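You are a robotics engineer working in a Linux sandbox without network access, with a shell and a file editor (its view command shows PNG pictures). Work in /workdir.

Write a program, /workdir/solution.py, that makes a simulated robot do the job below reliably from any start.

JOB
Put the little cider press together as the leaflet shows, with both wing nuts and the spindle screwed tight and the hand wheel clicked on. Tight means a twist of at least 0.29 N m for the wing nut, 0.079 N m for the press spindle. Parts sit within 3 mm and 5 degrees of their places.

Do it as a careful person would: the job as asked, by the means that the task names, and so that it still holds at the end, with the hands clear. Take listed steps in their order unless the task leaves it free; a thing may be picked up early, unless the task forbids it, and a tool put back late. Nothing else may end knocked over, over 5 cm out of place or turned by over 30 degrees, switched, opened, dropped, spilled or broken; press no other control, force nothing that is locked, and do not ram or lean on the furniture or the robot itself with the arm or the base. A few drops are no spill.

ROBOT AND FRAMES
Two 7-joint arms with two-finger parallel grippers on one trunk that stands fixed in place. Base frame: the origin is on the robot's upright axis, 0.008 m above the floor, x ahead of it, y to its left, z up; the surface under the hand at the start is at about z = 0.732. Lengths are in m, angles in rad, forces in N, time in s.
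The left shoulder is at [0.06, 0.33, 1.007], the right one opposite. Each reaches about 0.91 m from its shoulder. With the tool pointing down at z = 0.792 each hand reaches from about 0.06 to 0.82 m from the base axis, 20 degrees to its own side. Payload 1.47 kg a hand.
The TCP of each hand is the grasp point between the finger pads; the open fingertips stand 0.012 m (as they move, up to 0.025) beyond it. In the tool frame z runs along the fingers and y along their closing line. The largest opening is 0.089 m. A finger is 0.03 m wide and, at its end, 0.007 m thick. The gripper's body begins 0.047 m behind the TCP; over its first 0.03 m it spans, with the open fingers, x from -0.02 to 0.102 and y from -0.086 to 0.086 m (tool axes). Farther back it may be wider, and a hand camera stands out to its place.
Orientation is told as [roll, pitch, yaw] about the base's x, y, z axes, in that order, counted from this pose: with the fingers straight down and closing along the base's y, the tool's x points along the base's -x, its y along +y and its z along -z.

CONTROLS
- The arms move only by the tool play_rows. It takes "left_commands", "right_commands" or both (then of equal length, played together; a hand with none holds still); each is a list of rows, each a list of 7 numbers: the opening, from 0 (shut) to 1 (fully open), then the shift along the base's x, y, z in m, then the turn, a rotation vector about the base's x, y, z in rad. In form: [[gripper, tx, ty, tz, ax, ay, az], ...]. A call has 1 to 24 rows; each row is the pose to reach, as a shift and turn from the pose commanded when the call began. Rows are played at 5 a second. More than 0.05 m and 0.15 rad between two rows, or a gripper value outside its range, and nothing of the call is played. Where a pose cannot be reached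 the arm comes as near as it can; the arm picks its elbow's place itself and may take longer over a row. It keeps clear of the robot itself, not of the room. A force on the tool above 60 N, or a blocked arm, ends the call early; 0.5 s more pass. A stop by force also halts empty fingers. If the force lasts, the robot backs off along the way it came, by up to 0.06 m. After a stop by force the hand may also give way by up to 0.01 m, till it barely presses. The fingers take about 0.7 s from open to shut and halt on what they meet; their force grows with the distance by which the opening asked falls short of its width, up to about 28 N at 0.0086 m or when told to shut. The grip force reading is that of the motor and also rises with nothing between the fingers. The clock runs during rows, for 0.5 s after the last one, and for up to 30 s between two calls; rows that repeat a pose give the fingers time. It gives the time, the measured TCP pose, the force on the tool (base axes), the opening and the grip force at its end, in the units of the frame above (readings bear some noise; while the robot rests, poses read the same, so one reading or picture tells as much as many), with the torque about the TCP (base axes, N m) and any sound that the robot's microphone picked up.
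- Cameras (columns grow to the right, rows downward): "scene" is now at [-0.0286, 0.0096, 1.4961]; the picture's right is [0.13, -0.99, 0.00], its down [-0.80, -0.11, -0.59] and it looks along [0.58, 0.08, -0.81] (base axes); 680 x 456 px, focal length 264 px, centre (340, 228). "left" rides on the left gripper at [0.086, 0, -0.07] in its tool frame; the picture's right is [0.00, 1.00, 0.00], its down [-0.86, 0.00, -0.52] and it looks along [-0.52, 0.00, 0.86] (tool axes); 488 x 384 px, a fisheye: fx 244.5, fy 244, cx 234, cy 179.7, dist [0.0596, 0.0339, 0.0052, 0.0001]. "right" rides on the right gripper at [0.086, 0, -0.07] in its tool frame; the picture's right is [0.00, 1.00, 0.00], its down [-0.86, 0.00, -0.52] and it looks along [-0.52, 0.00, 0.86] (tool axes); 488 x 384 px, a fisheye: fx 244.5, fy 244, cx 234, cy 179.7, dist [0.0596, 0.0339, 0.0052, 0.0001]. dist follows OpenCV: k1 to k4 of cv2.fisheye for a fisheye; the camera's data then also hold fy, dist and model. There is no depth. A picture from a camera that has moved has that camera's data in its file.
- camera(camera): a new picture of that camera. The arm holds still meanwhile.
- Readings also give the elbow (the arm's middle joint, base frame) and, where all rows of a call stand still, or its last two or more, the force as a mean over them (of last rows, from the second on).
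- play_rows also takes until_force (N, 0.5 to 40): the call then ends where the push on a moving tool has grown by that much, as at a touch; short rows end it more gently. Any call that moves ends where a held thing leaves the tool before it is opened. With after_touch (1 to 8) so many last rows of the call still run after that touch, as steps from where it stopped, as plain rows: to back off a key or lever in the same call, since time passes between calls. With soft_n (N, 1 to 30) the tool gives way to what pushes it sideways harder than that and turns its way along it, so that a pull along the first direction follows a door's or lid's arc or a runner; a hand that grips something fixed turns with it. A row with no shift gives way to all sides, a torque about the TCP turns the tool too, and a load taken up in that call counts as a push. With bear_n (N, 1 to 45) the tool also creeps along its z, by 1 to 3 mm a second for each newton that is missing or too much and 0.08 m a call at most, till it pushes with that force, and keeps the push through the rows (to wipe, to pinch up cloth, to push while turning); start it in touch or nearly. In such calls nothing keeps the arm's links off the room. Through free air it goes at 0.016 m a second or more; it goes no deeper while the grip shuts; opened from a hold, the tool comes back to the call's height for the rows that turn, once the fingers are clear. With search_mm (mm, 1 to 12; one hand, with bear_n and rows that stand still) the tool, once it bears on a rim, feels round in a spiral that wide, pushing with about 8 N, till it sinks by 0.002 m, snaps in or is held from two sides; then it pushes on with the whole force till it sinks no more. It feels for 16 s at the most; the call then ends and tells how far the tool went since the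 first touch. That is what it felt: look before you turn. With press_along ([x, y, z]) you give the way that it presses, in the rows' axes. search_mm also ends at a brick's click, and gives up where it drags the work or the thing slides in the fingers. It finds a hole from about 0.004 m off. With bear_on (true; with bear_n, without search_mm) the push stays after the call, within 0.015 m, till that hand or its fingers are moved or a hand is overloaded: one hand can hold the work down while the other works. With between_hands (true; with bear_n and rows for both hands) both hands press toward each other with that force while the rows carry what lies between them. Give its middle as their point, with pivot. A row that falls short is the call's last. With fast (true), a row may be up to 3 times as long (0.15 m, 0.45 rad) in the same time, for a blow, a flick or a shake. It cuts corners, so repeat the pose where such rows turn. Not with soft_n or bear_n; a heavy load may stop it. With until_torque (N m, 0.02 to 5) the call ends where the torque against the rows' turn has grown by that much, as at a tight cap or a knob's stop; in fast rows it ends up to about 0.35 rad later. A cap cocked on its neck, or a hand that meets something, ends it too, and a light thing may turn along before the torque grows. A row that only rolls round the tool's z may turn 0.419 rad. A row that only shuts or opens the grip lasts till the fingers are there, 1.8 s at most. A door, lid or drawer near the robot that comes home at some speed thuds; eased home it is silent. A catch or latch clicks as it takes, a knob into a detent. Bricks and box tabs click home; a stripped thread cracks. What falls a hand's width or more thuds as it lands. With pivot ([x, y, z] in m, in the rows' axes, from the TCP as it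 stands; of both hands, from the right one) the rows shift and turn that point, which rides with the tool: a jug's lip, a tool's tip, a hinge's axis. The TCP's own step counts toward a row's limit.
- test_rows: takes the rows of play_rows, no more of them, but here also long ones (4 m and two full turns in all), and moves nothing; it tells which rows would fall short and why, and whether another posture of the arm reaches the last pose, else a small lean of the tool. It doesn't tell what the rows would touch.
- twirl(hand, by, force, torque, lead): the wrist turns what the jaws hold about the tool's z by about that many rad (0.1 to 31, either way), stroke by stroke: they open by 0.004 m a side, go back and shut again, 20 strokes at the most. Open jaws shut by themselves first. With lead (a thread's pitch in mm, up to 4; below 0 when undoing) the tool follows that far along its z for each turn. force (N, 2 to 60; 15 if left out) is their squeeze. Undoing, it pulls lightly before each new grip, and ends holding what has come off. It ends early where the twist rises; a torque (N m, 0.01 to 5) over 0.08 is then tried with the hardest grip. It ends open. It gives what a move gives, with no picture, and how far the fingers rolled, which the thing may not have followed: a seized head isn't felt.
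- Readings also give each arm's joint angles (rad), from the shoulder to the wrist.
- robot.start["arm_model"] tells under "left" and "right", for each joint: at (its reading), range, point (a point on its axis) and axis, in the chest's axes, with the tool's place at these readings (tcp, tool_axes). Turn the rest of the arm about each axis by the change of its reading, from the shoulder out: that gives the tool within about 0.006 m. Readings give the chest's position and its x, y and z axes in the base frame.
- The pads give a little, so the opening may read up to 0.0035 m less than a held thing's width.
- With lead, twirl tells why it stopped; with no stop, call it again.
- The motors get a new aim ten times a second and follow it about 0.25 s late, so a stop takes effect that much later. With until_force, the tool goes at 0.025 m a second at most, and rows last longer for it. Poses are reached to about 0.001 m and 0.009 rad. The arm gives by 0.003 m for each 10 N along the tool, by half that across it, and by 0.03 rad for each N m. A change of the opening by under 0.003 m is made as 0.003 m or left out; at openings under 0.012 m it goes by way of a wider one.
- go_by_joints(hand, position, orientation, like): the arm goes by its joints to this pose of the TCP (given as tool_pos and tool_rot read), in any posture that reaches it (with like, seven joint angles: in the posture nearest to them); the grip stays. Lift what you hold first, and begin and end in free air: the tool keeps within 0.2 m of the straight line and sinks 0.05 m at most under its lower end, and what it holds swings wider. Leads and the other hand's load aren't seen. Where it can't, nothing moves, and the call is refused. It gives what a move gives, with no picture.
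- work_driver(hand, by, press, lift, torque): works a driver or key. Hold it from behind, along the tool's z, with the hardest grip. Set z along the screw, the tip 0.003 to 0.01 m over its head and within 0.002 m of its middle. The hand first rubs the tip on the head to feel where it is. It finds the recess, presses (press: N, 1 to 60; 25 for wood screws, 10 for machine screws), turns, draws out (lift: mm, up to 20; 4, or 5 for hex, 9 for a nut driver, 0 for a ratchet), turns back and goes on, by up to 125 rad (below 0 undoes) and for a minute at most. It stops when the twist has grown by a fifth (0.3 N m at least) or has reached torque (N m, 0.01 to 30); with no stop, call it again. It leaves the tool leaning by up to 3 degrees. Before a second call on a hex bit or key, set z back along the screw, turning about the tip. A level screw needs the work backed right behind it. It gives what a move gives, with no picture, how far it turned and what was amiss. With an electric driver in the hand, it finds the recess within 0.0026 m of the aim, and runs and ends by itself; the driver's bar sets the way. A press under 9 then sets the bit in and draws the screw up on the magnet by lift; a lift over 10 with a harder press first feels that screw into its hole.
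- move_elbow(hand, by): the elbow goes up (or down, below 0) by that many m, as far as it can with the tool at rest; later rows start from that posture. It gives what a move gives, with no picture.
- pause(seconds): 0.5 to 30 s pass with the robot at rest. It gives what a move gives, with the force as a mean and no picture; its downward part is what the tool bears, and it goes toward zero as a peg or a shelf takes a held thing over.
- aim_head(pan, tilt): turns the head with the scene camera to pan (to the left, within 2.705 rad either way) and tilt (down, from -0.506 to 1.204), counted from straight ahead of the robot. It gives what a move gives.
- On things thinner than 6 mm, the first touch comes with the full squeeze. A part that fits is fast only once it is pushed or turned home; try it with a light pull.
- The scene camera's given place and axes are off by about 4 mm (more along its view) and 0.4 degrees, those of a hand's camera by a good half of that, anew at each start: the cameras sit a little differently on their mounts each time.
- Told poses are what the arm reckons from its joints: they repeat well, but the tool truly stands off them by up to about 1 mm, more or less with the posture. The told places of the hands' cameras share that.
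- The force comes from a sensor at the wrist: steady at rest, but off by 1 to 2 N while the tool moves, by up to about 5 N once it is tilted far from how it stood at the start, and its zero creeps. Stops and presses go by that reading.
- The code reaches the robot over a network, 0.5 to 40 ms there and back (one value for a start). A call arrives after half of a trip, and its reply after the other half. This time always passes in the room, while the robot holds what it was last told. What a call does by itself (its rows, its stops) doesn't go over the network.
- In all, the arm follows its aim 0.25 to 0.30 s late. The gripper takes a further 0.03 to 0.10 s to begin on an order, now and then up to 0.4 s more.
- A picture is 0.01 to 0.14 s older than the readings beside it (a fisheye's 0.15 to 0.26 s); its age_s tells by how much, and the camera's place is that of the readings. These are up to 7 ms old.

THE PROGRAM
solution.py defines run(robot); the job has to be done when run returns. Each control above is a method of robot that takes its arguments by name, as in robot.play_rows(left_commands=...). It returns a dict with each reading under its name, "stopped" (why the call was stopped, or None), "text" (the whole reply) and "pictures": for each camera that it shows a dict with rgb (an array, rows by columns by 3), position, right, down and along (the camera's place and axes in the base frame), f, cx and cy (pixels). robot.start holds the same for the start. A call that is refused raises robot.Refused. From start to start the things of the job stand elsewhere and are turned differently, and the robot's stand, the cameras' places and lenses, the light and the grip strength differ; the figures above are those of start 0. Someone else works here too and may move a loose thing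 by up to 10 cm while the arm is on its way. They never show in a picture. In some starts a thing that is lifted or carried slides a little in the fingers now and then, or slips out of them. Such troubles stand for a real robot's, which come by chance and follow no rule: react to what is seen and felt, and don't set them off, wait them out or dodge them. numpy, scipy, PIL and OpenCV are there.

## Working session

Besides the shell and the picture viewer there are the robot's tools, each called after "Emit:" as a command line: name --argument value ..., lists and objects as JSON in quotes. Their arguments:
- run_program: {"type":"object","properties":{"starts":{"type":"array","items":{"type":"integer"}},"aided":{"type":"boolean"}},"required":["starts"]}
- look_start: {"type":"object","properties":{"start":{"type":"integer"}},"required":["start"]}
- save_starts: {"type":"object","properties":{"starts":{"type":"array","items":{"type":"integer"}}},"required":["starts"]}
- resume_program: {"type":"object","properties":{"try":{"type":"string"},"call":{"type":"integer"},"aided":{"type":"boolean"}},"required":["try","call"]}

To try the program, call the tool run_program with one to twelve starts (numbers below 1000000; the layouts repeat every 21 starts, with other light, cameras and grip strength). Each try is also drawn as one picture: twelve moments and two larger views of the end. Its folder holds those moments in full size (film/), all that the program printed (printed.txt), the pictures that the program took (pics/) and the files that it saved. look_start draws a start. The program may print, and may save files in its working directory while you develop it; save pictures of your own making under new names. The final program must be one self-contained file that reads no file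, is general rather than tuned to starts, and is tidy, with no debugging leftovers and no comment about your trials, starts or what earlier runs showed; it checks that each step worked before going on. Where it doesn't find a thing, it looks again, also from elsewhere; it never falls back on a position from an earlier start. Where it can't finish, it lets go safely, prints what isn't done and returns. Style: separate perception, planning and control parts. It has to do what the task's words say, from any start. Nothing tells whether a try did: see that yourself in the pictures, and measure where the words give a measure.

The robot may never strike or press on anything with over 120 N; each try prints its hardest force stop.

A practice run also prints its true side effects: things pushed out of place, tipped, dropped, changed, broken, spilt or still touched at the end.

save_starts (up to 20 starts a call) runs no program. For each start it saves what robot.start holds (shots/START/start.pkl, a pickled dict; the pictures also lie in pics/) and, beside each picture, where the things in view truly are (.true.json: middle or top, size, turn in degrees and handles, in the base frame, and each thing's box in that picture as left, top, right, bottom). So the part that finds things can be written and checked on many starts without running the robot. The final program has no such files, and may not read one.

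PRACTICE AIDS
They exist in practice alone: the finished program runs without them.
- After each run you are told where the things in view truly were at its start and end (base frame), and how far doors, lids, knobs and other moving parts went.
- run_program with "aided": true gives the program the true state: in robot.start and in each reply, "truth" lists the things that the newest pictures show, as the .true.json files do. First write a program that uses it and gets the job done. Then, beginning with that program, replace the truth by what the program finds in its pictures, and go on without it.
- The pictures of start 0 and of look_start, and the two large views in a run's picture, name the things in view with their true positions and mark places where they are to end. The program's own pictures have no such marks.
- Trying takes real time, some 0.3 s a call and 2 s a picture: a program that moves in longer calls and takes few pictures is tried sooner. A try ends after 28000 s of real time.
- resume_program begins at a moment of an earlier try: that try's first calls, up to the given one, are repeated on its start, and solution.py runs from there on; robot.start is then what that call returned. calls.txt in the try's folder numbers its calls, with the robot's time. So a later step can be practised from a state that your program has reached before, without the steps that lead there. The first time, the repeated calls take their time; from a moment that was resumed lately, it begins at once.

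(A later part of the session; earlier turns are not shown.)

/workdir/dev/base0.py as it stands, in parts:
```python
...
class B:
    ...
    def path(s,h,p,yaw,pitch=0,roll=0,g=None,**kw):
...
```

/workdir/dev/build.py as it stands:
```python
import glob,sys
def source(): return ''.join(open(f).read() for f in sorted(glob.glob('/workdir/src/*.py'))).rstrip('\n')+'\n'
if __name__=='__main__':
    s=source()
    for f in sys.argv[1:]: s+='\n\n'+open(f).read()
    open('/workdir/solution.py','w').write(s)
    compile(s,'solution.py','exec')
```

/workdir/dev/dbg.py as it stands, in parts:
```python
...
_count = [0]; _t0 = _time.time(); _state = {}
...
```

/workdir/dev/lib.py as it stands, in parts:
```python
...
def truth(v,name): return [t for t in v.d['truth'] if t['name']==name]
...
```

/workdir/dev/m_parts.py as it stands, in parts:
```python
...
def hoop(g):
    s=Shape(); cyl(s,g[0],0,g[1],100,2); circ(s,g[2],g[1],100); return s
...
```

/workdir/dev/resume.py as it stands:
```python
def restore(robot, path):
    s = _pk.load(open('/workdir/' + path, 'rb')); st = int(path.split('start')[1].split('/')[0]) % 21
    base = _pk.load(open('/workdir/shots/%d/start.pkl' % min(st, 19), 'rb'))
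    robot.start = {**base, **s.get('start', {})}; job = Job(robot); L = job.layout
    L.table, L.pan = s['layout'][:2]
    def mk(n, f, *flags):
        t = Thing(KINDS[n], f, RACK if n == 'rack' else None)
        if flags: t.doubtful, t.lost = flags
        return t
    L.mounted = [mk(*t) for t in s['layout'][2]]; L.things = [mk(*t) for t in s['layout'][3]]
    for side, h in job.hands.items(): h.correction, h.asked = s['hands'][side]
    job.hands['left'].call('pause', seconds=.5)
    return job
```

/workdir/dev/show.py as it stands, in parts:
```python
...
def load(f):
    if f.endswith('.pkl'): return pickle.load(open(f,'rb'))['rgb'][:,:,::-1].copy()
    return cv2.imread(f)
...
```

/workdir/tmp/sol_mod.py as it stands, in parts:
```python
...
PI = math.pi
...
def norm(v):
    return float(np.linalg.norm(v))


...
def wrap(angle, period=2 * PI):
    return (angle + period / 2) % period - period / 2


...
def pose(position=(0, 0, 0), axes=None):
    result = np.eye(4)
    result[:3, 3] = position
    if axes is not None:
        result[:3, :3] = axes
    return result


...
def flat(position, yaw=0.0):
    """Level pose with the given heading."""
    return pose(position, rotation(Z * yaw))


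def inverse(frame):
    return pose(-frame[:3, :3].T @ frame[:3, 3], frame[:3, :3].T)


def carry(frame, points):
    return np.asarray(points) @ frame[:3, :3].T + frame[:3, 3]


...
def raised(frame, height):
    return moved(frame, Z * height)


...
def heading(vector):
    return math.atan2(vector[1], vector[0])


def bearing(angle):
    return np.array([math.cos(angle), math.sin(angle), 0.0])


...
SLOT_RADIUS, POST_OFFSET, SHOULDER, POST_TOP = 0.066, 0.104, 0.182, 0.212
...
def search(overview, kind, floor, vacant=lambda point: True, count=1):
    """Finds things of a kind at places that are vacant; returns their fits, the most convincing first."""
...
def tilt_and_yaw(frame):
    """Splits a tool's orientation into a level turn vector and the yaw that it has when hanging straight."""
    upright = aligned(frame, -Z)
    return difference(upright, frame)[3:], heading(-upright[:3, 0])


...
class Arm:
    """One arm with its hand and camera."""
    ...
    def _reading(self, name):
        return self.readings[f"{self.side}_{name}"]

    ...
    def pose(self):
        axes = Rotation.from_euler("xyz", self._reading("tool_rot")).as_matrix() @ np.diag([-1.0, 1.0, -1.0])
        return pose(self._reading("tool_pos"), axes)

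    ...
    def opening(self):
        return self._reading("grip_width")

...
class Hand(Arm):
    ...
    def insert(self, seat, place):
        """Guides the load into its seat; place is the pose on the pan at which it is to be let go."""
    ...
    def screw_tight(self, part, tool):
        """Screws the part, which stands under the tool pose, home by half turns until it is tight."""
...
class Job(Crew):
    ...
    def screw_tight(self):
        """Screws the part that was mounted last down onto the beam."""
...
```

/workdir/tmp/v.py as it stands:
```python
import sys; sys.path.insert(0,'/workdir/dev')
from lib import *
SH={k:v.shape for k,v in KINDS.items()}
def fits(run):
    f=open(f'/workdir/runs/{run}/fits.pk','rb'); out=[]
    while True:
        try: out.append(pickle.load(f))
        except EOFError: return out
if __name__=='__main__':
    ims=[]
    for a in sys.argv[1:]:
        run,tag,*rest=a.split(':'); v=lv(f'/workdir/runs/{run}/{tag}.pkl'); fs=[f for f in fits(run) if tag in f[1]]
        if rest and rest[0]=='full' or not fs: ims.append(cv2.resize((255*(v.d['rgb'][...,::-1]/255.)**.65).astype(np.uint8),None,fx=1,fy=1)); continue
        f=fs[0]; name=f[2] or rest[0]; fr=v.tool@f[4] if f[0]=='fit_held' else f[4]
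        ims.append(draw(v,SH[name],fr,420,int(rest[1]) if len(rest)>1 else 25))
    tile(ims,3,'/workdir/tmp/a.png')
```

View /workdir/tmp/a.png

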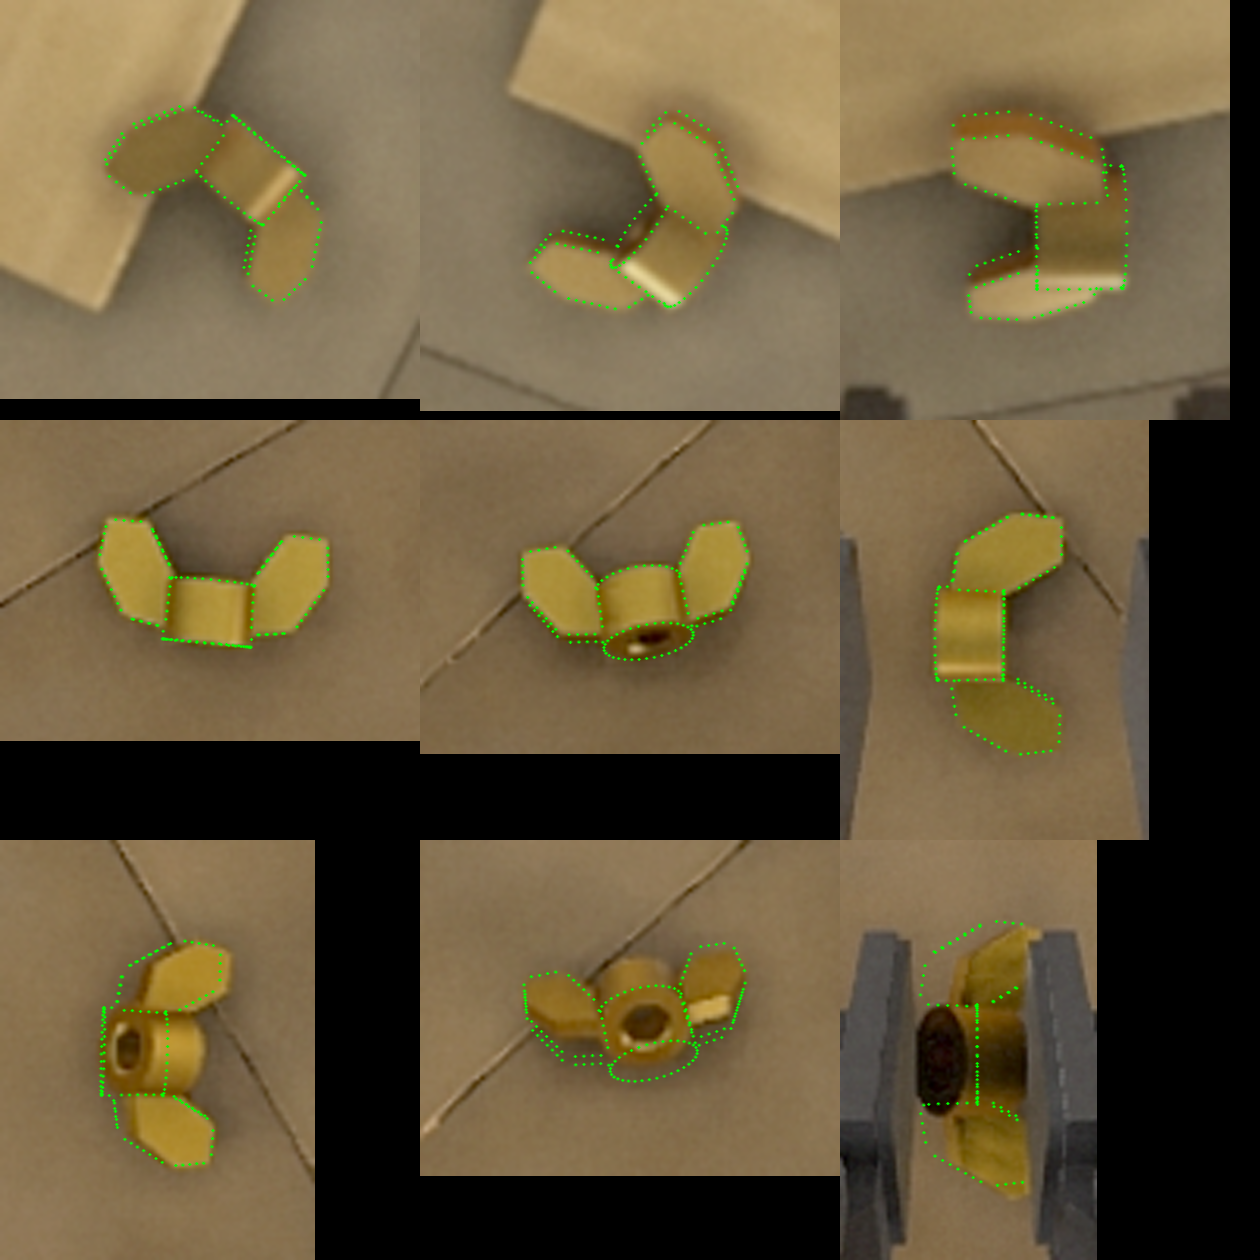

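```bash
cd /workdir && sed -n '164,171p' runs/025_start30/printed.txt | cut -c1-200; sed -n '170,182p' runs/025_start31/printed.txt | cut -c1-200; sed -n '425,437p' runs/025_start26/calls.txt | cut -c1-260; python3 tmp/v.py 025_start26:v0383r:nut 025_start26:v0437r:nut 025_start30:$(ls runs/025_start30 | grep ^v04 | sed -n 1p | cut -d. -f1):nut 025_start31:$(ls runs/025_start31 | grep -E "^v04[5-9]" | sed -n 1p | cut -d. -f1):nut
```

```text
== #387 screwing the nut tight t=746 real=784
   fit_screw  v0389r sup 0.47 n 150 at [524.7 -83.  938.6] d [ 0.6  0.7 -1. ] [-0.3  0.1 -0.2]
   #391 lower 4N left 0.4 dxy [-0.2 -0.6] F [-0.3 -0.1 -0.8]
   twists  S6 S5 S5 S5 S5 S2 2 7 7 7 7 7 9 8 8 8 9 9 10 10 10 9 9 9 11 10 8 10 10 10 9 9 10 10 9 10 S7 S6 S6 S6 tilt 1.0
Trouble: the fingers did not get hold of the nut.
== #467 screwing the nut tight t=917 real=1213
   fit_screw  v0469r sup 0.21 n 145 at [524.2 -83.  939.2] d [ 0.1  0.8 -0.4] [ -0.5  -0.8 100.2]
Trouble: the nut is not where it was.
   #409 lower 5N left 2.2 dxy [-0.4  0. ] F [-1.4 -0.8  2.8]
   fit_seated  v0412r sup 0.68 n 140 at [569.7 -31.3 940.2] d [-0.1  0.5 -0.5] [-0.2 -0.   0.6]
== #412 screwing the nut tight t=808 real=844
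   fit_screw  v0414r sup 0.51 n 146 at [569.2 -31.4 940.5] d [-0.5 -0.1  0.3] [-0.1 -0.1  0.6]
   #416 lower 4N left -0.3 dxy [0.1 0.2] F [-0.9  0.6  0. ]
   twists  S2 S2 S3 S3 tilt 0.7
Trouble: the fingers did not get hold of the nut.
== #435 screwing the nut tight t=870 real=976
   fit_screw  v0437r sup 0.69 n 139 at [572.1 -32.4 938.4] d [ 2.4 -1.1 -1.7] [ 0.3  0.6 91.8]
   #439 lower 4N left -0.4 dxy [-0.2  1. ] F [-0.7  0.2 -0.2]
   twists  S-1 S2 S2 S2 S2 S2 S2 S2 S-6 3 6 15 13 2 6 2 1 -4 7 9 12 15 21 12 36 41 tilt 0.2
   fit_screw  v0496r sup 0.60 n 133 at [571.9 -32.5 933.5] d [-0.3 -0.1 -1.1] [ 0.3  0.1 40.8]
== #496 mounting the nut t=997 real=1243
425 895.1 s play_rows
426 901.6 s play_rows
427 903.8 s play_rows
428 906.2 s play_rows
429 908.2 s play_rows
430 914.4 s play_rows
431 917.0 s play_rows
432 919.4 s play_rows
433 921.1 s play_rows
434 923.1 s play_rows
435 924.3 s play_rows
436 925.9 s play_rows
437 925.9 s camera
```

View /workdir/tmp/a.png

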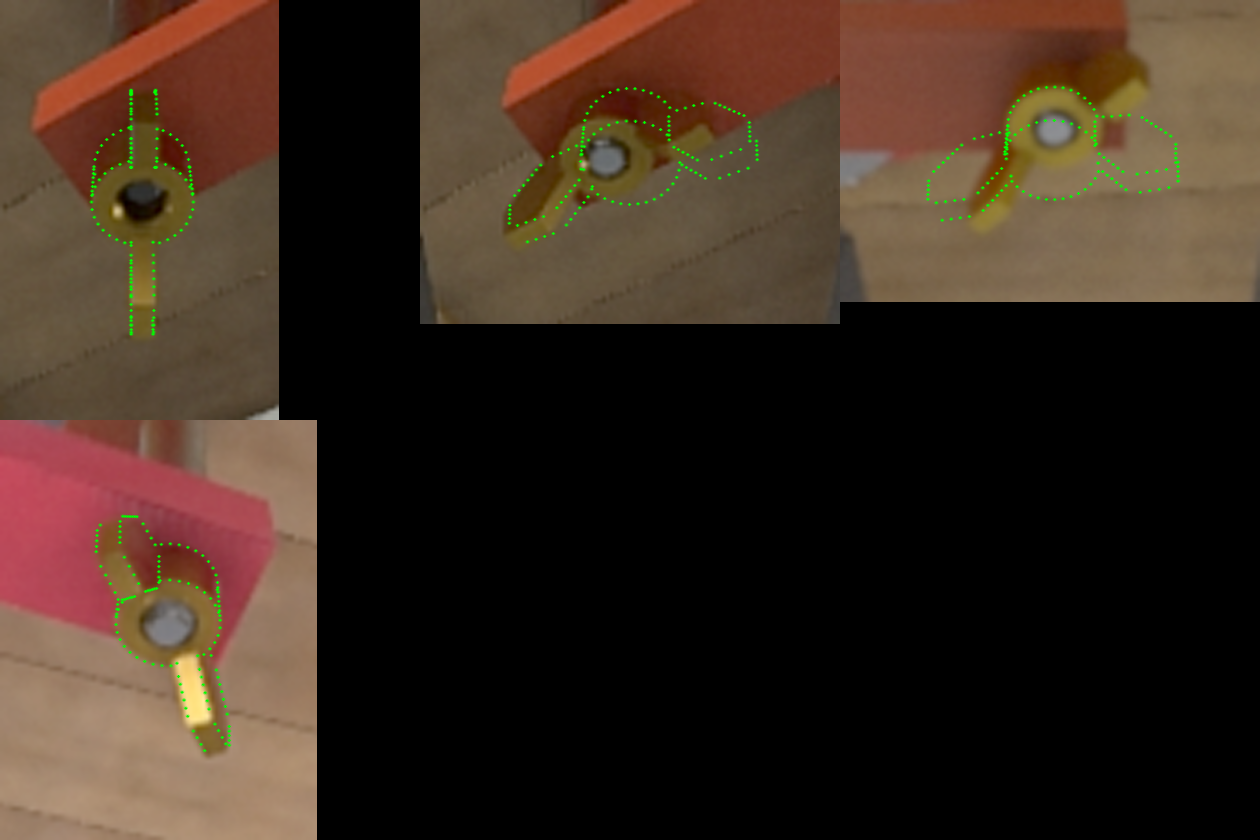

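```bash
cd /workdir && sed -n '4,26p' runs/025_start31/printed.txt | cut -c1-170; echo ---32; sed -n '50,66p' runs/025_start32/printed.txt | cut -c1-170; echo ---34;  sed -n '104,117p' runs/025_start34/printed.txt | cut -c1-170; echo ---28; sed -n '130,152p;174,194p' runs/025_start28/printed.txt | cut -c1-170; echo ---33; grep -A10 "mounting the hoop" runs/025_start33/printed.txt | head -11| cut -c1-170
```

```text
   find_pan  sup 0.78 n 2343 at [596.2  88.4 735.3]
   search rack sup 0.64 n 3922 at [696.7 371.9 735.3] scores [1.11, 0.87, 0.86]
   search board sup 0.60 n 671 at [ 635.1 -227.3  736.7] scores [1.23, 0.7, 0.48]
   search hoop sup 0.91 n 810 at [532.5 324.9 735.9] scores [1.78, 0.45, 0.33]
   search ram sup 0.75 n 221 at [ 377.5 -192.5  735.4] scores [1.44, 0.6, 0.44]
   search plate sup 0.76 n 274 at [544.8 520.3 735.7] scores [1.43, 0.45, 0.36]
   search beam sup 0.70 n 627 at [ 649.4 -375.1  736.7] scores [1.51, 0.81, 0.8]
   search wheel sup 0.78 n 744 at [ 538.5 -240.9  746. ] scores [1.54, 0.5, 0.43]
   search spindle sup 0.49 n 493 at [406.4  -8.9 751.1] scores [1.05, 0.49, 0.43]
   search nut sup 0.55 n 432 at [ 691.  -172.5  745.3] scores [1.18, 1.14, 0.41]
   search nut sup 0.53 n 435 at [ 618.  -103.4  745.4] scores [1.14, 0.41, 0.4]
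== #19 drawing the pan near t=43 real=183
   fit_closely spindle v0024r v0028r sup 0.42 n 350 at [406.3  -9.1 750.1] d [-0.1 -0.3 -1. ] [0.3 1.1 0.9]
   fit_resting spindle v0032r sup 0.37 n 168 at [407.8  -9.7 750.7] d [ 1.5 -0.6  0.6] [-0.2 -0.7  0.2]
   #34 lower 5N left 0.3 dxy [0.8 0.2] F [ 0.2  0.3 -0.2]
   #35 shut 28.8 F [-0.1  0.4 -0.3] tilt 9
   fit_held  v0040r sup 0.37 n 123 at [-7.8 -0.4 13.1] d [-0.7  0.   0.3] [-0.  -0.1  0.3]
   #41 lower 3N left 0.5 dxy [0.4 0.4] F [-0.2  0.5 -0.1]
   #49 l ! stopped in row 11 (left hand): the force on the tool passed its limit at 60 N (the readings are from after the stop); the commanded pose is now the measured on
   fit_pose  v0055r v0058r v0060r v0063r sup 0.58 n 2806 at [576.9  72.4 736.5] d [ 0.5 -5.3  1.2] [ 0.  0. -1.]
   calibrate [-0.   0.1 -0.1  3.3  1.1 -0. ] 0.77
   fit_pose  v0055r v0058r v0060r v0063r sup 0.75 n 2799 at [576.9  72.4 735.6] d [ 0.1 -0.  -0.8] [0.  0.  0.1]
   fit_pose  v0068l v0071l v0074l v0077l sup 0.73 n 2773 at [577.   72.  735.9] d [ 0.1 -0.3  0.2] [ 0.   0.  -0.1]
---32
   #115 shut 10.0 F [ 0.2 -0.1  0.1] tilt 12
   fit_held  v0120l sup 0.66 n 58 at [-19.    0.  103.7] d [-0.3 -0.4 -0.1] [ 0.1 -0.3  0.1]
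   fit_press  v0120l sup 0.67 n 770 at [461.3  43.9 749.4] d [-0.2 -0.1 -0.6] [ 0.   0.  -0.1]
   #123 lower 5N left 4.8 dxy [0.7 0.2] F [ 0.1 -0.4  0.2]
   fit_seated  v0126l sup 0.78 n 100 at [443.4 -19.  783.6] d [ 0.3  0.1 -0.6] [0.8 0.5 0.2]
   fit_seated  v0130l v0134l sup 0.63 n 228 at [443.7 -19.3 784.5] d [ 0.6 -0.2  0.2] [ 0.5 -0.2 -0.2]
Trouble: the stave does not sit in its place.
== #135 mounting the stave t=306 real=382
   fit_closely stave v0138r v0140r sup 0.51 n 164 at [443.3 -18.3 784.5] d [-0.4  1.   0. ] [-0.   0.  -5.8]
   fit_resting stave v0142r sup 0.69 n 133 at [445.4 -19.7 784.4] d [ 2.1 -1.4 -0.1] [ 0.  -0.   5.6]
   #144 lower 5N left 0.1 dxy [ 0.3 -0.2] F [-0.3  0.   0.4]
   #145 shut 10.0 F [-0.2 -0.3  0.3] tilt 11
   fit_held  v0150r sup 0.56 n 61 at [-15.9   0.6 104.9] d [2.4 0.1 1.6] [-0.   0.7 -0. ]
   fit_press  v0150r sup 0.66 n 759 at [461.   43.8 749.2] d [-0.3 -0.1 -0.3] [ 0.   0.  -0.1]
   #154 lower 5N left 19.8 dxy [0.4 0.6] F [-0.5 -0.1  0.9]
   #155 search z 889.2
   fit_seated  v0158r sup 0.77 n 133 at [447.9 -20.8 783.7] d [-0.1 -0.3  0.5] [-0.6 -0.  -0.4]
---34
   #245 lower 5N left 7.2 dxy [0.7 0.2] F [0.1 1.  0.3]
   #246 search z 884.6
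   fit_held  v0249l sup 0.78 n 54 at [ -6.    0.5 102.5] d [ 0.4 -0.3  0.5] [ 0.1 -0.2 -0.1]
   fit_press  v0249l sup 0.54 n 923 at [495.8  38.1 746.1] d [-0.3 -0.1  0.1] [ 0.   0.  -0.1]
   #251 lower 5N left 6.3 dxy [ 0.3 -0.3] F [0.  0.4 0.3]
   #252 search z 884.0
   fit_seated  v0255l sup 0.57 n 97 at [558.1  14.5 781.3] d [-1.5  0.8 -0.2] [0.2 0.8 1. ]
   fit_seated  v0258l v0262l sup 0.17 n 241 at [558.9  11.7 781.1] d [-0.7 -2.1 -0.5] [ 0.9 -0.2  2.3]
Trouble: the stave does not sit in its place.
== #263 mounting the stave t=562 real=641
   search stave sup 0.19 n 252 at [512.9 174.6 756.8] scores [0.56, 0.45, 0.4]
   search stave sup 0.20 n 281 at [545.6 623.  756.9] scores [0.86, 0.76, 0.76]
Trouble: the stave is not to be found.
== #288 mounting the stave t=612 real=680
---28
== #307 mounting the hoop t=595 real=652
   fit_closely hoop v0310l v0312l sup 0.89 n 481 at [497.  401.4 742.8] d [-0.5  0.2  0.9] [0. 0. 0.]
   fit_resting hoop v0316l sup 0.81 n 229 at [496.7 401.9 743.3] d [-0.3  0.5  0.5] [0. 0. 0.]
   #318 lower 5N left -0.4 dxy [0.4 0.1] F [ 0.4 -0.1 -0.3]
   #319 shut 14.8 F [ 0.4 -0.1  0.7] tilt 0
   fit_held  v0322l sup 0.72 n 164 at [ 0.7 68.9 31.5] d [ 0.4 -0.1 -0.2] [-0.1 -0.2 -0. ]
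   fit_press  v0322l sup 0.46 n 472 at [441.9  78.9 741.9] d [-0.6  0.5  0.2] [0.  0.  0.6]
   #326 lower 5N left 1.2 dxy [-0.   0.5] F [ 0.1 -0.3  0.2]
   fit_seated  v0329l sup 0.45 n 225 at [443.8  76.4 857.6] d [ 1.7 -3.3  2.7] [ 1.6 -0.1  0. ]
   fit_seated  v0332l v0334l sup 0.73 n 457 at [442.4  78.  863.2] d [ 0.3 -1.8  8.3] [4.5 1.8 0. ]
Trouble: the hoop does not sit in its place.
== #335 mounting the hoop t=639 real=691
   fit_closely hoop v0337l v0340l sup 0.70 n 488 at [442.6  77.  863. ] d [ 0.2 -1.  -0.2] [0. 0. 0.]
   fit_resting hoop v0342l sup 0.55 n 231 at [442.3  77.3 863.2] d [-0.3  0.3  0.1] [0. 0. 0.]
   #344 lower 5N left -0.0 dxy [ 0.2 -0.6] F [0.2 0.  0. ]
   #345 shut 14.4 F [ 0.2 -0.3 -0.1] tilt 5
   fit_held  v0349l sup 0.71 n 159 at [ 0.  68.6 29.3] d [ 0.6  0.3 -2.8] [-0.3 -1.9 -0.1]
   fit_press  v0349l sup 0.60 n 451 at [442.   78.9 741.7] d [ 0.1 -0.  -0.2] [ 0.   0.  -0.3]
   #353 lower 5N left 2.0 dxy [ 1.2 -0.6] F [-0.1  0.2 -0.3]
   fit_seated  v0356l sup 0.80 n 232 at [442.8  77.9 855. ] d [-0.3 -0.3 -0.8] [ 0.1 -0.1 -0. ]
== #356 mounting the ram t=677 real=729
   fit_closely ram v0359r v0361r sup 0.76 n 410 at [632.9 -60.4 741.2] d [ 0.5 -1.2 -0.5] [0. 0. 0.]
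   fit_resting ram v0363r sup 0.77 n 249 at [632.7 -60.9 740.9] d [-0.2 -0.5 -0.3] [0. 0. 0.]
   #420 lower 3N left -2.2 dxy [ 0.8 -0.3] F [ 0.2 -0.6 -0.6]
   fit_closely nut v0426r v0430r sup 0.58 n 279 at [ 480.5 -297.8  750.2] d [-0.3  2.5  1.6] [-18.    0.2   1.4]
   fit_resting nut v0434r sup 0.73 n 143 at [ 480.2 -298.1  749.8] d [-0.3 -0.3 -0.4] [ 0.6  0.2 -0.3]
   #436 lower 5N left -0.2 dxy [0.4 0.3] F [ 0.  -0.7 -0.9]
   #437 shut 44.8 F [ 0.  -0.3 -0.7] tilt 0
   fit_held  v0441r sup 0.72 n 126 at [15.4  0.4 17. ] d [-1.2  0.1  1.4] [ 0.   0.7 -0.2]
   fit_press  v0441r sup 0.55 n 175 at [443.2  75.9 739.6] d [ 1.8 -0.8 -0.3] [0.  0.  0.1]
   #445 lower 5N left 4.0 dxy [0.7 1.4] F [ 1.7  0.  -3.8]
   #446 search z 963.6
   fit_held  v0449r sup 0.73 n 124 at [14.8  0.4 18.1] d [-0.6  0.   1.1] [-0.  -0.5 -0. ]
   fit_press  v0449r sup 0.51 n 200 at [438.7  77.6 739.5] d [-4.5  1.7 -0.1] [ 0.   0.  -0.6]
   #453 lower 5N left 8.7 dxy [-0.4  0.3] F [ 0.4 -0.1 -0.8]
   #454 search z 956.6
   fit_seated  v0457r sup 0.68 n 118 at [432.6 -26.7 940.4] d [-0.8  0.6 -1.5] [-0.   0.1 -0. ]
   fit_seated  v0460r v0462r sup 0.20 n 302 at [432.5 -27.2 941.9] d [-0.8  0.  -0.1] [ 0.1 -0.1 -4.7]
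Trouble: the nut does not sit in its place.
== #462 mounting the nut t=881 real=968
   search nut sup 0.18 n 454 at [440.8 -60.1 753.6] scores [0.61, 0.48, 0.4]
   search nut sup 0.53 n 426 at [773.3 -85.1 749.5] scores [1.2, 0.44, 0.39]
Trouble: the right arm falls short.
== #494 mounting the nut t=941 real=1019
---33
== #301 mounting the hoop t=688 real=797
   fit_closely hoop v0304l v0306l sup 0.88 n 478 at [557.9 365.8 737.4] d [-0.1 -0.6  2.2] [0. 0. 0.]
   fit_resting hoop v0311l sup 0.81 n 230 at [557.8 366.3 737.7] d [-0.1  0.5  0.3] [0. 0. 0.]
   #313 lower 5N left 0.3 dxy [1.1 0.4] F [ 0.1  0.  -0.2]
   #315 shut 14.0 F [ 0.2  0.  -0.1] tilt 0
   fit_held  v0318l sup 0.65 n 156 at [ 0.9 69.  30.6] d [ 0.8  0.3 -0.5] [-0.   0.3 -0.1]
   fit_press  v0318l sup 0.46 n 491 at [479.5  66.8 736.3] d [ 0.1  0.8 -0.2] [ 0.   0.  -0.4]
   #322 lower 5N left 3.1 dxy [0.5 0.2] F [-0.2  0.1  0.3]
   fit_seated  v0325l sup 0.39 n 233 at [479.4  64.8 851.6] d [-0.7 -2.5  0.4] [ 0.9 -0.8  0. ]
== #325 mounting the ram t=727 real=830
   fit_closely ram v0329r v0331r sup 0.79 n 407 at [ 715.4 -107.7  736.8] d [ 0.7 -0.8  1.4] [0. 0. 0.]
```

```bash
cd /workdir && python3 tmp/v.py 025_start32:v0130l:stave:40 025_start32:v0134l:stave:40 025_start34:v0249l:stave:60 025_start34:v0255l:stave:50 025_start34:v0258l:stave:50 025_start34:v0262l:stave:50 025_start28:v0449r:nut:60 025_start28:v0457r:nut:40 025_start28:v0460r:nut:40; sed -n '40,52p' runs/025_start31/calls.txt; sed -n '96,104p' runs/025_start34/printed.txt | cut -c1-170
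```

```text
40 115.1 s camera
41 117.7 s play_rows
42 119.2 s play_rows
43 120.6 s play_rows
44 126.0 s play_rows
45 128.7 s play_rows
46 134.8 s play_rows
47 137.3 s play_rows
48 142.4 s play_rows
49 145.0 s play_rows
50 146.3 s play_rows
51 151.7 s play_rows
52 154.8 s play_rows
   #227 lower 5N left -0.3 dxy [-0.5 -0.1] F [-0.3 -0.2 -0.2]
   #228 shut 9.9 F [-0.1  0.  -0.1] tilt 0
   fit_held  v0233l sup 0.62 n 54 at [ -5.6   0.5 102.4] d [ 2.6 -0.3  0.1] [ 0.1  1.1 -0.1]
   fit_press  v0233l sup 0.54 n 945 at [495.9  38.1 745.9] d [-0.3  0.3 -0.4] [ 0.   0.  -0.2]
   #237 lower 5N left 7.5 dxy [0.6 0.6] F [1.3 2.5 0. ]
   #238 search z 884.8
   fit_held  v0241l sup 0.81 n 54 at [ -6.5   0.8 102.1] d [-0.8  0.4 -0.4] [-0.1 -0.5  0.1]
   fit_press  v0241l sup 0.53 n 910 at [496.1  38.2 746. ] d [0.2 0.1 0.1] [0.  0.  0.1]
   #245 lower 5N left 7.2 dxy [0.7 0.2] F [0.1 1.  0.3]
```

View /workdir/tmp/a.png

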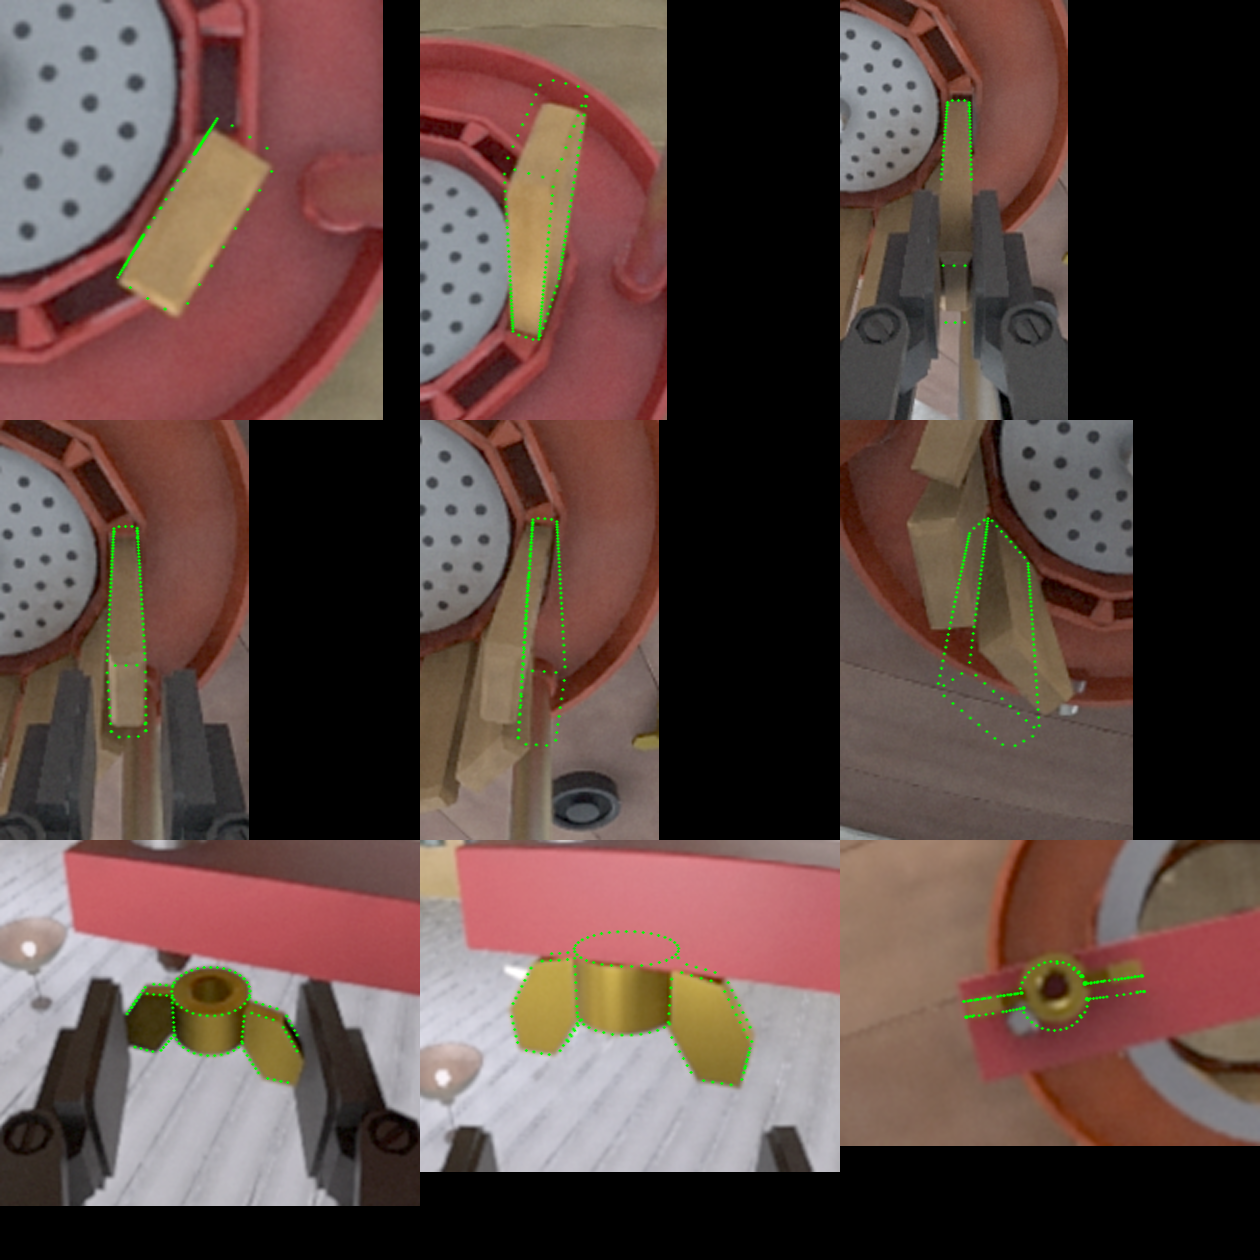

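```bash
cd /workdir && cat > tmp/t6.py <<'E'
import sys; sys.path.insert(0,'/workdir/tmp'); sys.path.insert(0,'/workdir/dev')
from v import *
def tr(run,tag):
    d=pickle.load(open(f'/workdir/runs/{run}/{tag}.pkl','rb')); T=d['truth']
    t=[t for t in T if t['name']=='press pan'][0]; a=np.radians(t['yaw']); P=flat(np.array([*t['centre'][:2],t['foot_top_z'][0]])+0.0115*bearing(a+PI/2),a)
    print(run,tag,'pan',P[:3,3]*1000,t['yaw'])
    for t in T:
        c=carry(inverse(P),t['centre'])
        if norm(c[:2])<.12 and t['name']!='press pan': print('   ',t['name'],'r %.1f ang %.1f z %.1f'%(norm(c[:2])*1000,np.degrees(heading(c)),c[2]*1000),np.array(t['size'])*1000,(np.array(t['foot_top_z'])-P[2,3])*1000,{k:v for k,v in t.items() if k not in('name','centre','size','foot_top_z','yaw','box','boxes')})
if __name__=='__main__':
    for a in sys.argv[1:]: tr(*a.split(':'))
E
python3 tmp/t6.py 025_start34:v0255l 025_start34:v0262l 025_start33:v0325l | cut -c1-200
```

```text
025_start34 v0255l pan [495.41  37.51 746.  ] 113.0
    oak stave r 65.6 ang 13.9 z 80.0 [ 10.  26. 100.] [ 30. 130.] {'tilt': 0}
    oak stave r 66.2 ang 135.4 z 80.0 [ 10.  26. 100.] [ 30. 130.] {'tilt': 0}
    oak stave r 67.0 ang -15.8 z 80.0 [ 10.  26. 100.] [ 30. 130.] {'tilt': 0}
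    oak stave r 64.4 ang -135.4 z 81.0 [ 10.  26. 100.] [ 30. 131.] {'tilt': 1}
    oak stave r 65.2 ang 165.5 z 80.0 [ 10.  26. 100.] [ 30. 130.] {'tilt': 0}
    oak stave r 65.6 ang -164.8 z 80.0 [ 10.  26. 100.] [ 30. 130.] {'tilt': 0}
    oak stave r 65.6 ang 44.1 z 80.0 [ 10.  26. 100.] [ 30. 130.] {'tilt': 0}
    oak stave r 66.6 ang -45.6 z 80.0 [ 10.  26. 100.] [ 30. 130.] {'tilt': 0}
    drain plate r 0.8 ang -72.9 z 41.0 [107. 107.  20.] [31. 51.] {'tilt': 0}
025_start34 v0262l pan [495.41  37.51 746.  ] 113.0
    oak stave r 65.6 ang 13.9 z 80.0 [ 10.  26. 100.] [ 30. 130.] {'tilt': 0}
    oak stave r 66.2 ang 135.4 z 80.0 [ 10.  26. 100.] [ 30. 130.] {'tilt': 0}
    oak stave r 67.0 ang -15.8 z 80.0 [ 10.  26. 100.] [ 30. 130.] {'tilt': 0}
    oak stave r 62.2 ang -135.2 z 81.0 [ 10.  26. 100.] [ 30. 131.] {'tilt': 5}
    oak stave r 65.2 ang 165.5 z 80.0 [ 10.  26. 100.] [ 30. 130.] {'tilt': 0}
    oak stave r 65.6 ang -164.8 z 80.0 [ 10.  26. 100.] [ 30. 130.] {'tilt': 0}
    oak stave r 65.6 ang 44.1 z 80.0 [ 10.  26. 100.] [ 30. 130.] {'tilt': 0}
    oak stave r 66.6 ang -45.6 z 80.0 [ 10.  26. 100.] [ 30. 130.] {'tilt': 0}
    drain plate r 0.8 ang -72.9 z 41.0 [107. 107.  20.] [31. 51.] {'tilt': 0}
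025_start33 v0325l pan [478.48  65.6  736.  ] -87.0
    oak stave r 66.0 ang -14.8 z 80.0 [ 10.  26. 100.] [ 30. 130.] {'tilt': 0}
    oak stave r 65.9 ang -104.7 z 80.0 [ 10.  26. 100.] [ 30. 131.] {'tilt': 0}
    oak stave r 66.6 ang -165.1 z 80.0 [ 10.  26. 100.] [ 30. 130.] {'tilt': 0}
    oak stave r 62.4 ang -44.7 z 81.0 [ 10.  26. 100.] [ 30. 131.] {'tilt': 5}
    oak stave r 68.7 ang 165.7 z 81.0 [ 10.  26. 100.] [ 30. 131.] {'tilt': 3}
    oak stave r 65.2 ang 45.1 z 80.0 [ 10.  26. 100.] [ 30. 130.] {'tilt': 0}
    oak stave r 64.9 ang 15.4 z 80.0 [ 10.  26. 100.] [ 30. 130.] {'tilt': 0}
    oak stave r 65.1 ang 106.2 z 81.0 [ 10.  26. 100.] [ 30. 131.] {'tilt': 0}
    oak stave r 66.5 ang -134.9 z 80.0 [ 10.  26. 100.] [ 30. 130.] {'tilt': 0}
    oak stave r 62.3 ang -75.6 z 81.0 [ 10.  26. 100.] [ 30. 131.] {'tilt': 5}
    oak stave r 65.8 ang 135.6 z 80.0 [ 10.  26. 100.] [ 30. 130.] {'tilt': 0}
    oak stave r 62.8 ang 75.4 z 81.0 [ 10.  26. 100.] [ 30. 131.] {'tilt': 4}
    drain plate r 0.8 ang 37.6 z 41.0 [107. 107.  20.] [31. 51.] {'tilt': 0}
    basket hoop r 1.7 ang 14.8 z 131.0 [153. 153.  20.] [111. 152.] {'tilt': 7}
```

```bash
cd /workdir && cat > tmp/t7.py <<'E'
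import sys; sys.path.insert(0,'/workdir/tmp'); sys.path.insert(0,'/workdir/dev')
from v import *
import re
for run in sys.argv[1:]:
    run=run.split('/')[-1]
    steps=[(int(m[1]),m[2]) for m in re.finditer(r'== #(\d+) (.*?) t=',open(f'/workdir/runs/{run}/printed.txt').read())]
    last={}; out=[]
    for f in sorted(glob.glob(f'/workdir/runs/{run}/v*.pkl')):
        T=pickle.load(open(f,'rb'))['truth']; n=int(f[-9:-5])
        t=[t for t in T or [] if t['name']=='press pan']
        if not t: continue
        t=t[0]; a=np.radians(t['yaw']); P=flat(np.array([*t['centre'][:2],t['foot_top_z'][0]])+0.0115*bearing(a+PI/2),a)
        lab=[(i,l) for i,(c,l) in enumerate(steps) if c<n][-1]
        for t in T:
            c=carry(inverse(P),t['centre'])
            if t['name']=='oak stave' and norm(c[:2])<.08 and c[2]<.086:
                k=round((np.degrees(heading(c))-15)/30)%12; st=t['tilt']>=2
                if st!=last.get(k,(False,))[0]: out.append(f"[{f[-9:-4]} step{lab[0]}{lab[1].split()[-1]} slot{k}{'' if k in last else '*'} r{norm(c[:2])*1000:.1f} t{t['tilt']}]")
                last[k]=(st,norm(c[:2])*1000,t['tilt'])
    print(run,*out,'END',[(k,round(v[1],1),v[2]) for k,v in last.items() if v[0]])
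E
python3 tmp/t7.py runs/025_start* | sed 's/np.float64//g'
```

```text
025_start23 [0307l step15hoop slot6 r63.5 t2] [0307l step15hoop slot7 r63.4 t2] END [(6, 63.5, 2), (7, 63.4, 2)]
025_start24 END []
025_start25 [0313l step15hoop slot4 r63.7 t2] [0313l step15hoop slot5 r63.3 t3] [0635r step22tight slot4 r65.3 t0] [0663r step23spindle slot5 r64.7 t1] END []
025_start26 END []
025_start27 [0313l step15hoop slot11 r63.6 t3] END [(11, 63.6, 3)]
025_start28 [0173l step7stave slot6 r69.2 t5] [0349l step16hoop slot6 r65.1 t0] END []
025_start29 END []
025_start30 END []
025_start31 END []
025_start32 END []
025_start33 [0113l step4stave slot5* r69.7 t4] [0173l step7stave slot7* r68.6 t3] [0192l step8stave slot7 r65.8 t0] [0325l step15hoop slot10 r62.4 t5] [0325l step15hoop slot9 r62.3 t5] [0325l step15hoop slot2 r62.8 t4] [0348r step16ram slot2 r65.7 t0] END [(5, 68.7, 3), (10, 62.4, 5), (9, 62.3, 5)]
025_start34 [0258l step11stave slot7 r62.2 t5] END [(7, 62.2, 5)]
```

```bash
cd /workdir && cat > tmp/t8.py <<'E'
import sys; sys.path.insert(0,'/workdir/tmp'); sys.path.insert(0,'/workdir/dev')
from v import *
import re
A=[]
for run in sys.argv[1:]:
    run=run.split('/')[-1]; txt=open(f'/workdir/runs/{run}/printed.txt').read()
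    for blk in txt.split('== #')[1:]:
        if 'mounting the stave' not in blk.split('\n')[0]: continue
        m=re.search(r'fit_held  (v\d+.).*?d \[(.*?)\].*?\n.*?\n.*?left (\S+) dxy \[(.*?)\] F \[(.*?)\]',blk); s=re.search(r'fit_seated  (v\d+.)',blk)
        if not m or not s: continue
        d=pickle.load(open(f'/workdir/runs/{run}/{s[1]}.pkl','rb')); T=d['truth']
        t=[t for t in T if t['name']=='press pan'][0]; a=np.radians(t['yaw']); P=flat(np.array([*t['centre'][:2],t['foot_top_z'][0]])+0.0115*bearing(a+PI/2),a)
        st=min((t for t in T if t['name']=='oak stave'),key=lambda t:norm(np.array(t['centre'][:2])-d['tool'][:2,3])); c=carry(inverse(P),st['centre'])
        left=float(m[3]); tool=raised(d['tool'],-.04); post=min((carry(inverse(tool)@P,(x,0,POST_TOP)) for x in(-.104,.104)),key=norm)
        A.append((left,norm(c[:2])*1000,wrap(heading(c)-PI/12,PI/6)*66))
        if left>2.2 or st['tilt']>0: print(run,s[1],'left',left,'F',m[5],'ang %.0f r %.1f tilt %d'%(np.degrees(heading(c)),norm(c[:2])*1000,st['tilt']),'lean %.2f'%tool[2,0],'post',post*1000,'search' if 'search' in blk else '')
A=np.array(A); print(len(A),np.percentile(A,[5,25,50,75,95],axis=0).T)
E
python3 tmp/t8.py runs/025_start*
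```

```text
025_start24 v0090l left 3.8 F  0.3 -0.1 -0.5 ang -166 r 66.4 tilt 0 lean 0.21 post [ 44.2  -33.49 -65.57] 
025_start24 v0181l left 2.5 F -0.3  0.   0.5 ang 134 r 66.3 tilt 0 lean 0.00 post [-81.68  -6.58 -77.57] 
025_start25 v0183l left 0.1 F -0.4  0.2  0.8 ang 134 r 66.5 tilt 1 lean 0.03 post [-79.38  -8.23 -80.06] 
025_start25 v0290l left 2.6 F 0.3 0.6 0.7 ang 74 r 66.6 tilt 0 lean 0.08 post [-93.85 -38.36 -84.91] 
025_start26 v0147l left 10.6 F -1.2 -0.1 -0.4 ang 16 r 66.2 tilt 0 lean 0.09 post [ 42.2  -32.14 -83.25] search
025_start26 v0220l left 11.9 F -0.8 -0.1 -0.3 ang 46 r 66.1 tilt 0 lean -0.01 post [-83.91   7.86 -86.95] search
025_start26 v0275l left 13.5 F -0.6  0.   0.2 ang -75 r 65.6 tilt 0 lean 0.03 post [108.23 -35.11 -84.52] search
025_start26 v0293l left 4.1 F 0.1 0.3 0.3 ang 75 r 66.1 tilt 0 lean 0.09 post [-94.35 -40.31 -85.21] 
025_start28 v0150l left 0.4 F -1.4 -0.4  0.4 ang 15 r 66.9 tilt 1 lean 0.09 post [ 42.85 -34.43 -75.18] 
025_start28 v0170l left 2.8 F -0.2  0.3  0.3 ang -136 r 66.3 tilt 0 lean -0.02 post [-84.86   8.8  -76.26] 
025_start28 v0212l left 17.5 F 0.1 0.3 0.3 ang -45 r 66.0 tilt 0 lean 0.20 post [ 96.54   8.23 -57.31] search
025_start28 v0307l left 13.4 F 1.  0.9 0.2 ang 74 r 65.3 tilt 0 lean 0.21 post [117.83  41.74 -53.43] search
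025_start29 v0215l left -0.8 F  0.6 -0.9 -0.1 ang 136 r 65.4 tilt 1 lean 0.20 post [ 97.2    9.61 -61.84] 
025_start31 v0305l left 14.3 F -0.1  1.1  0.4 ang -75 r 65.6 tilt 0 lean -0.01 post [-103.76   38.6   -82.08] search
025_start31 v0321l left 4.4 F  0.3 -3.  -0.5 ang 75 r 66.0 tilt 0 lean -0.00 post [ 99.35  39.9  -76.12] 
025_start32 v0126l left 4.8 F  0.1 -0.4  0.2 ang -15 r 66.5 tilt 1 lean 0.21 post [ 44.57  34.16 -64.54] 
025_start32 v0158r left 19.8 F -0.5 -0.1  0.9 ang -15 r 64.3 tilt 1 lean 0.20 post [ 40.7   35.2  -66.33] search
025_start32 v0189r left 16.5 F -0.2 -0.1  1.  ang -14 r 65.3 tilt 1 lean 0.21 post [ 44.68  36.28 -68.5 ] search
025_start32 v0316l left 3.7 F  0.1 -0.3  0.  ang 46 r 65.9 tilt 0 lean 0.00 post [-82.53   7.   -77.09] 
025_start32 v0352l left 2.9 F -0.5 -0.4  0.7 ang 105 r 66.3 tilt 0 lean 0.00 post [109.31 -38.07 -77.07] 
025_start33 v0113l left 10.8 F -1.5 -0.1 -0.5 ang 166 r 69.7 tilt 4 lean -0.08 post [-36.37 -25.88 -83.85] search
025_start33 v0132l left 10.5 F -0.4  0.3 -0.3 ang -15 r 65.0 tilt 0 lean 0.20 post [ 52.4   38.58 -72.96] search
025_start33 v0152l left 11.7 F -0.8 -0.1 -0.3 ang 15 r 64.9 tilt 0 lean 0.20 post [ 54.26 -32.31 -70.78] search
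025_start33 v0173l left 10.4 F 0.2 1.2 0.2 ang -134 r 68.6 tilt 3 lean 0.01 post [-78.48   0.39 -86.19] search
025_start33 v0211l left 12.6 F -0.4  0.  -0.1 ang -45 r 65.9 tilt 0 lean 0.20 post [102.32   8.82 -61.22] search
025_start33 v0230l left 11.6 F -0.8  0.  -0.2 ang 45 r 65.2 tilt 0 lean 0.19 post [107.08  -9.1  -64.18] search
025_start33 v0282l left 10.3 F -0.1  0.2 -0.2 ang -75 r 66.7 tilt 0 lean 0.11 post [115.47 -37.22 -74.49] search
025_start33 v0301l left 11.0 F -0.5 -0.2  0.2 ang 76 r 65.7 tilt 0 lean 0.11 post [-84.39 -35.24 -95.52] search
025_start34 v0183l left 4.2 F -0.5 -1.2  1.3 ang 44 r 65.6 tilt 0 lean 0.00 post [-78.57   8.37 -75.12] 
025_start34 v0255l left 7.5 F 1.3 2.5 0.  ang -135 r 64.4 tilt 1 lean -0.01 post [-84.24   5.3  -77.82] search
143 [[-1.49 -0.7  -0.1   1.15 11.88]
 [65.16 65.68 66.06 66.43 66.94]
 [-0.96 -0.48 -0.05  0.49  1.24]]
```

```bash
cd /workdir
cat > tmp/x30.py <<'E'
def run(robot):
    job=restore(robot,'runs/025_start26/state0381.pk')
    c=Arm.call
    def call(self,control,**a):
        r=c(self,control,**a)
        if control=='play_rows':
            t,y=tilt_and_yaw(self.pose)
            print('#%d'%_count[0],len(a[self.side+'_commands']),'p',self.pose[:3,3]*1000,'yaw %.0f'%np.degrees(y),'tilt',np.degrees(t[:2]),'F',self.force,'T',(self.torque*100).round(),'w %.1f'%(self.opening*1000),'j',(np.array(self._reading('joint angles'))*100).round().astype(int))
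        return r
    Arm.call=call
    try: job.screw_tight()
    except Trouble as e: print(e)
    print('.'*1500)
E
python3 dev/build.py dev/dbg.py dev/resume.py tmp/x30.py
```

```text
(no output)
```

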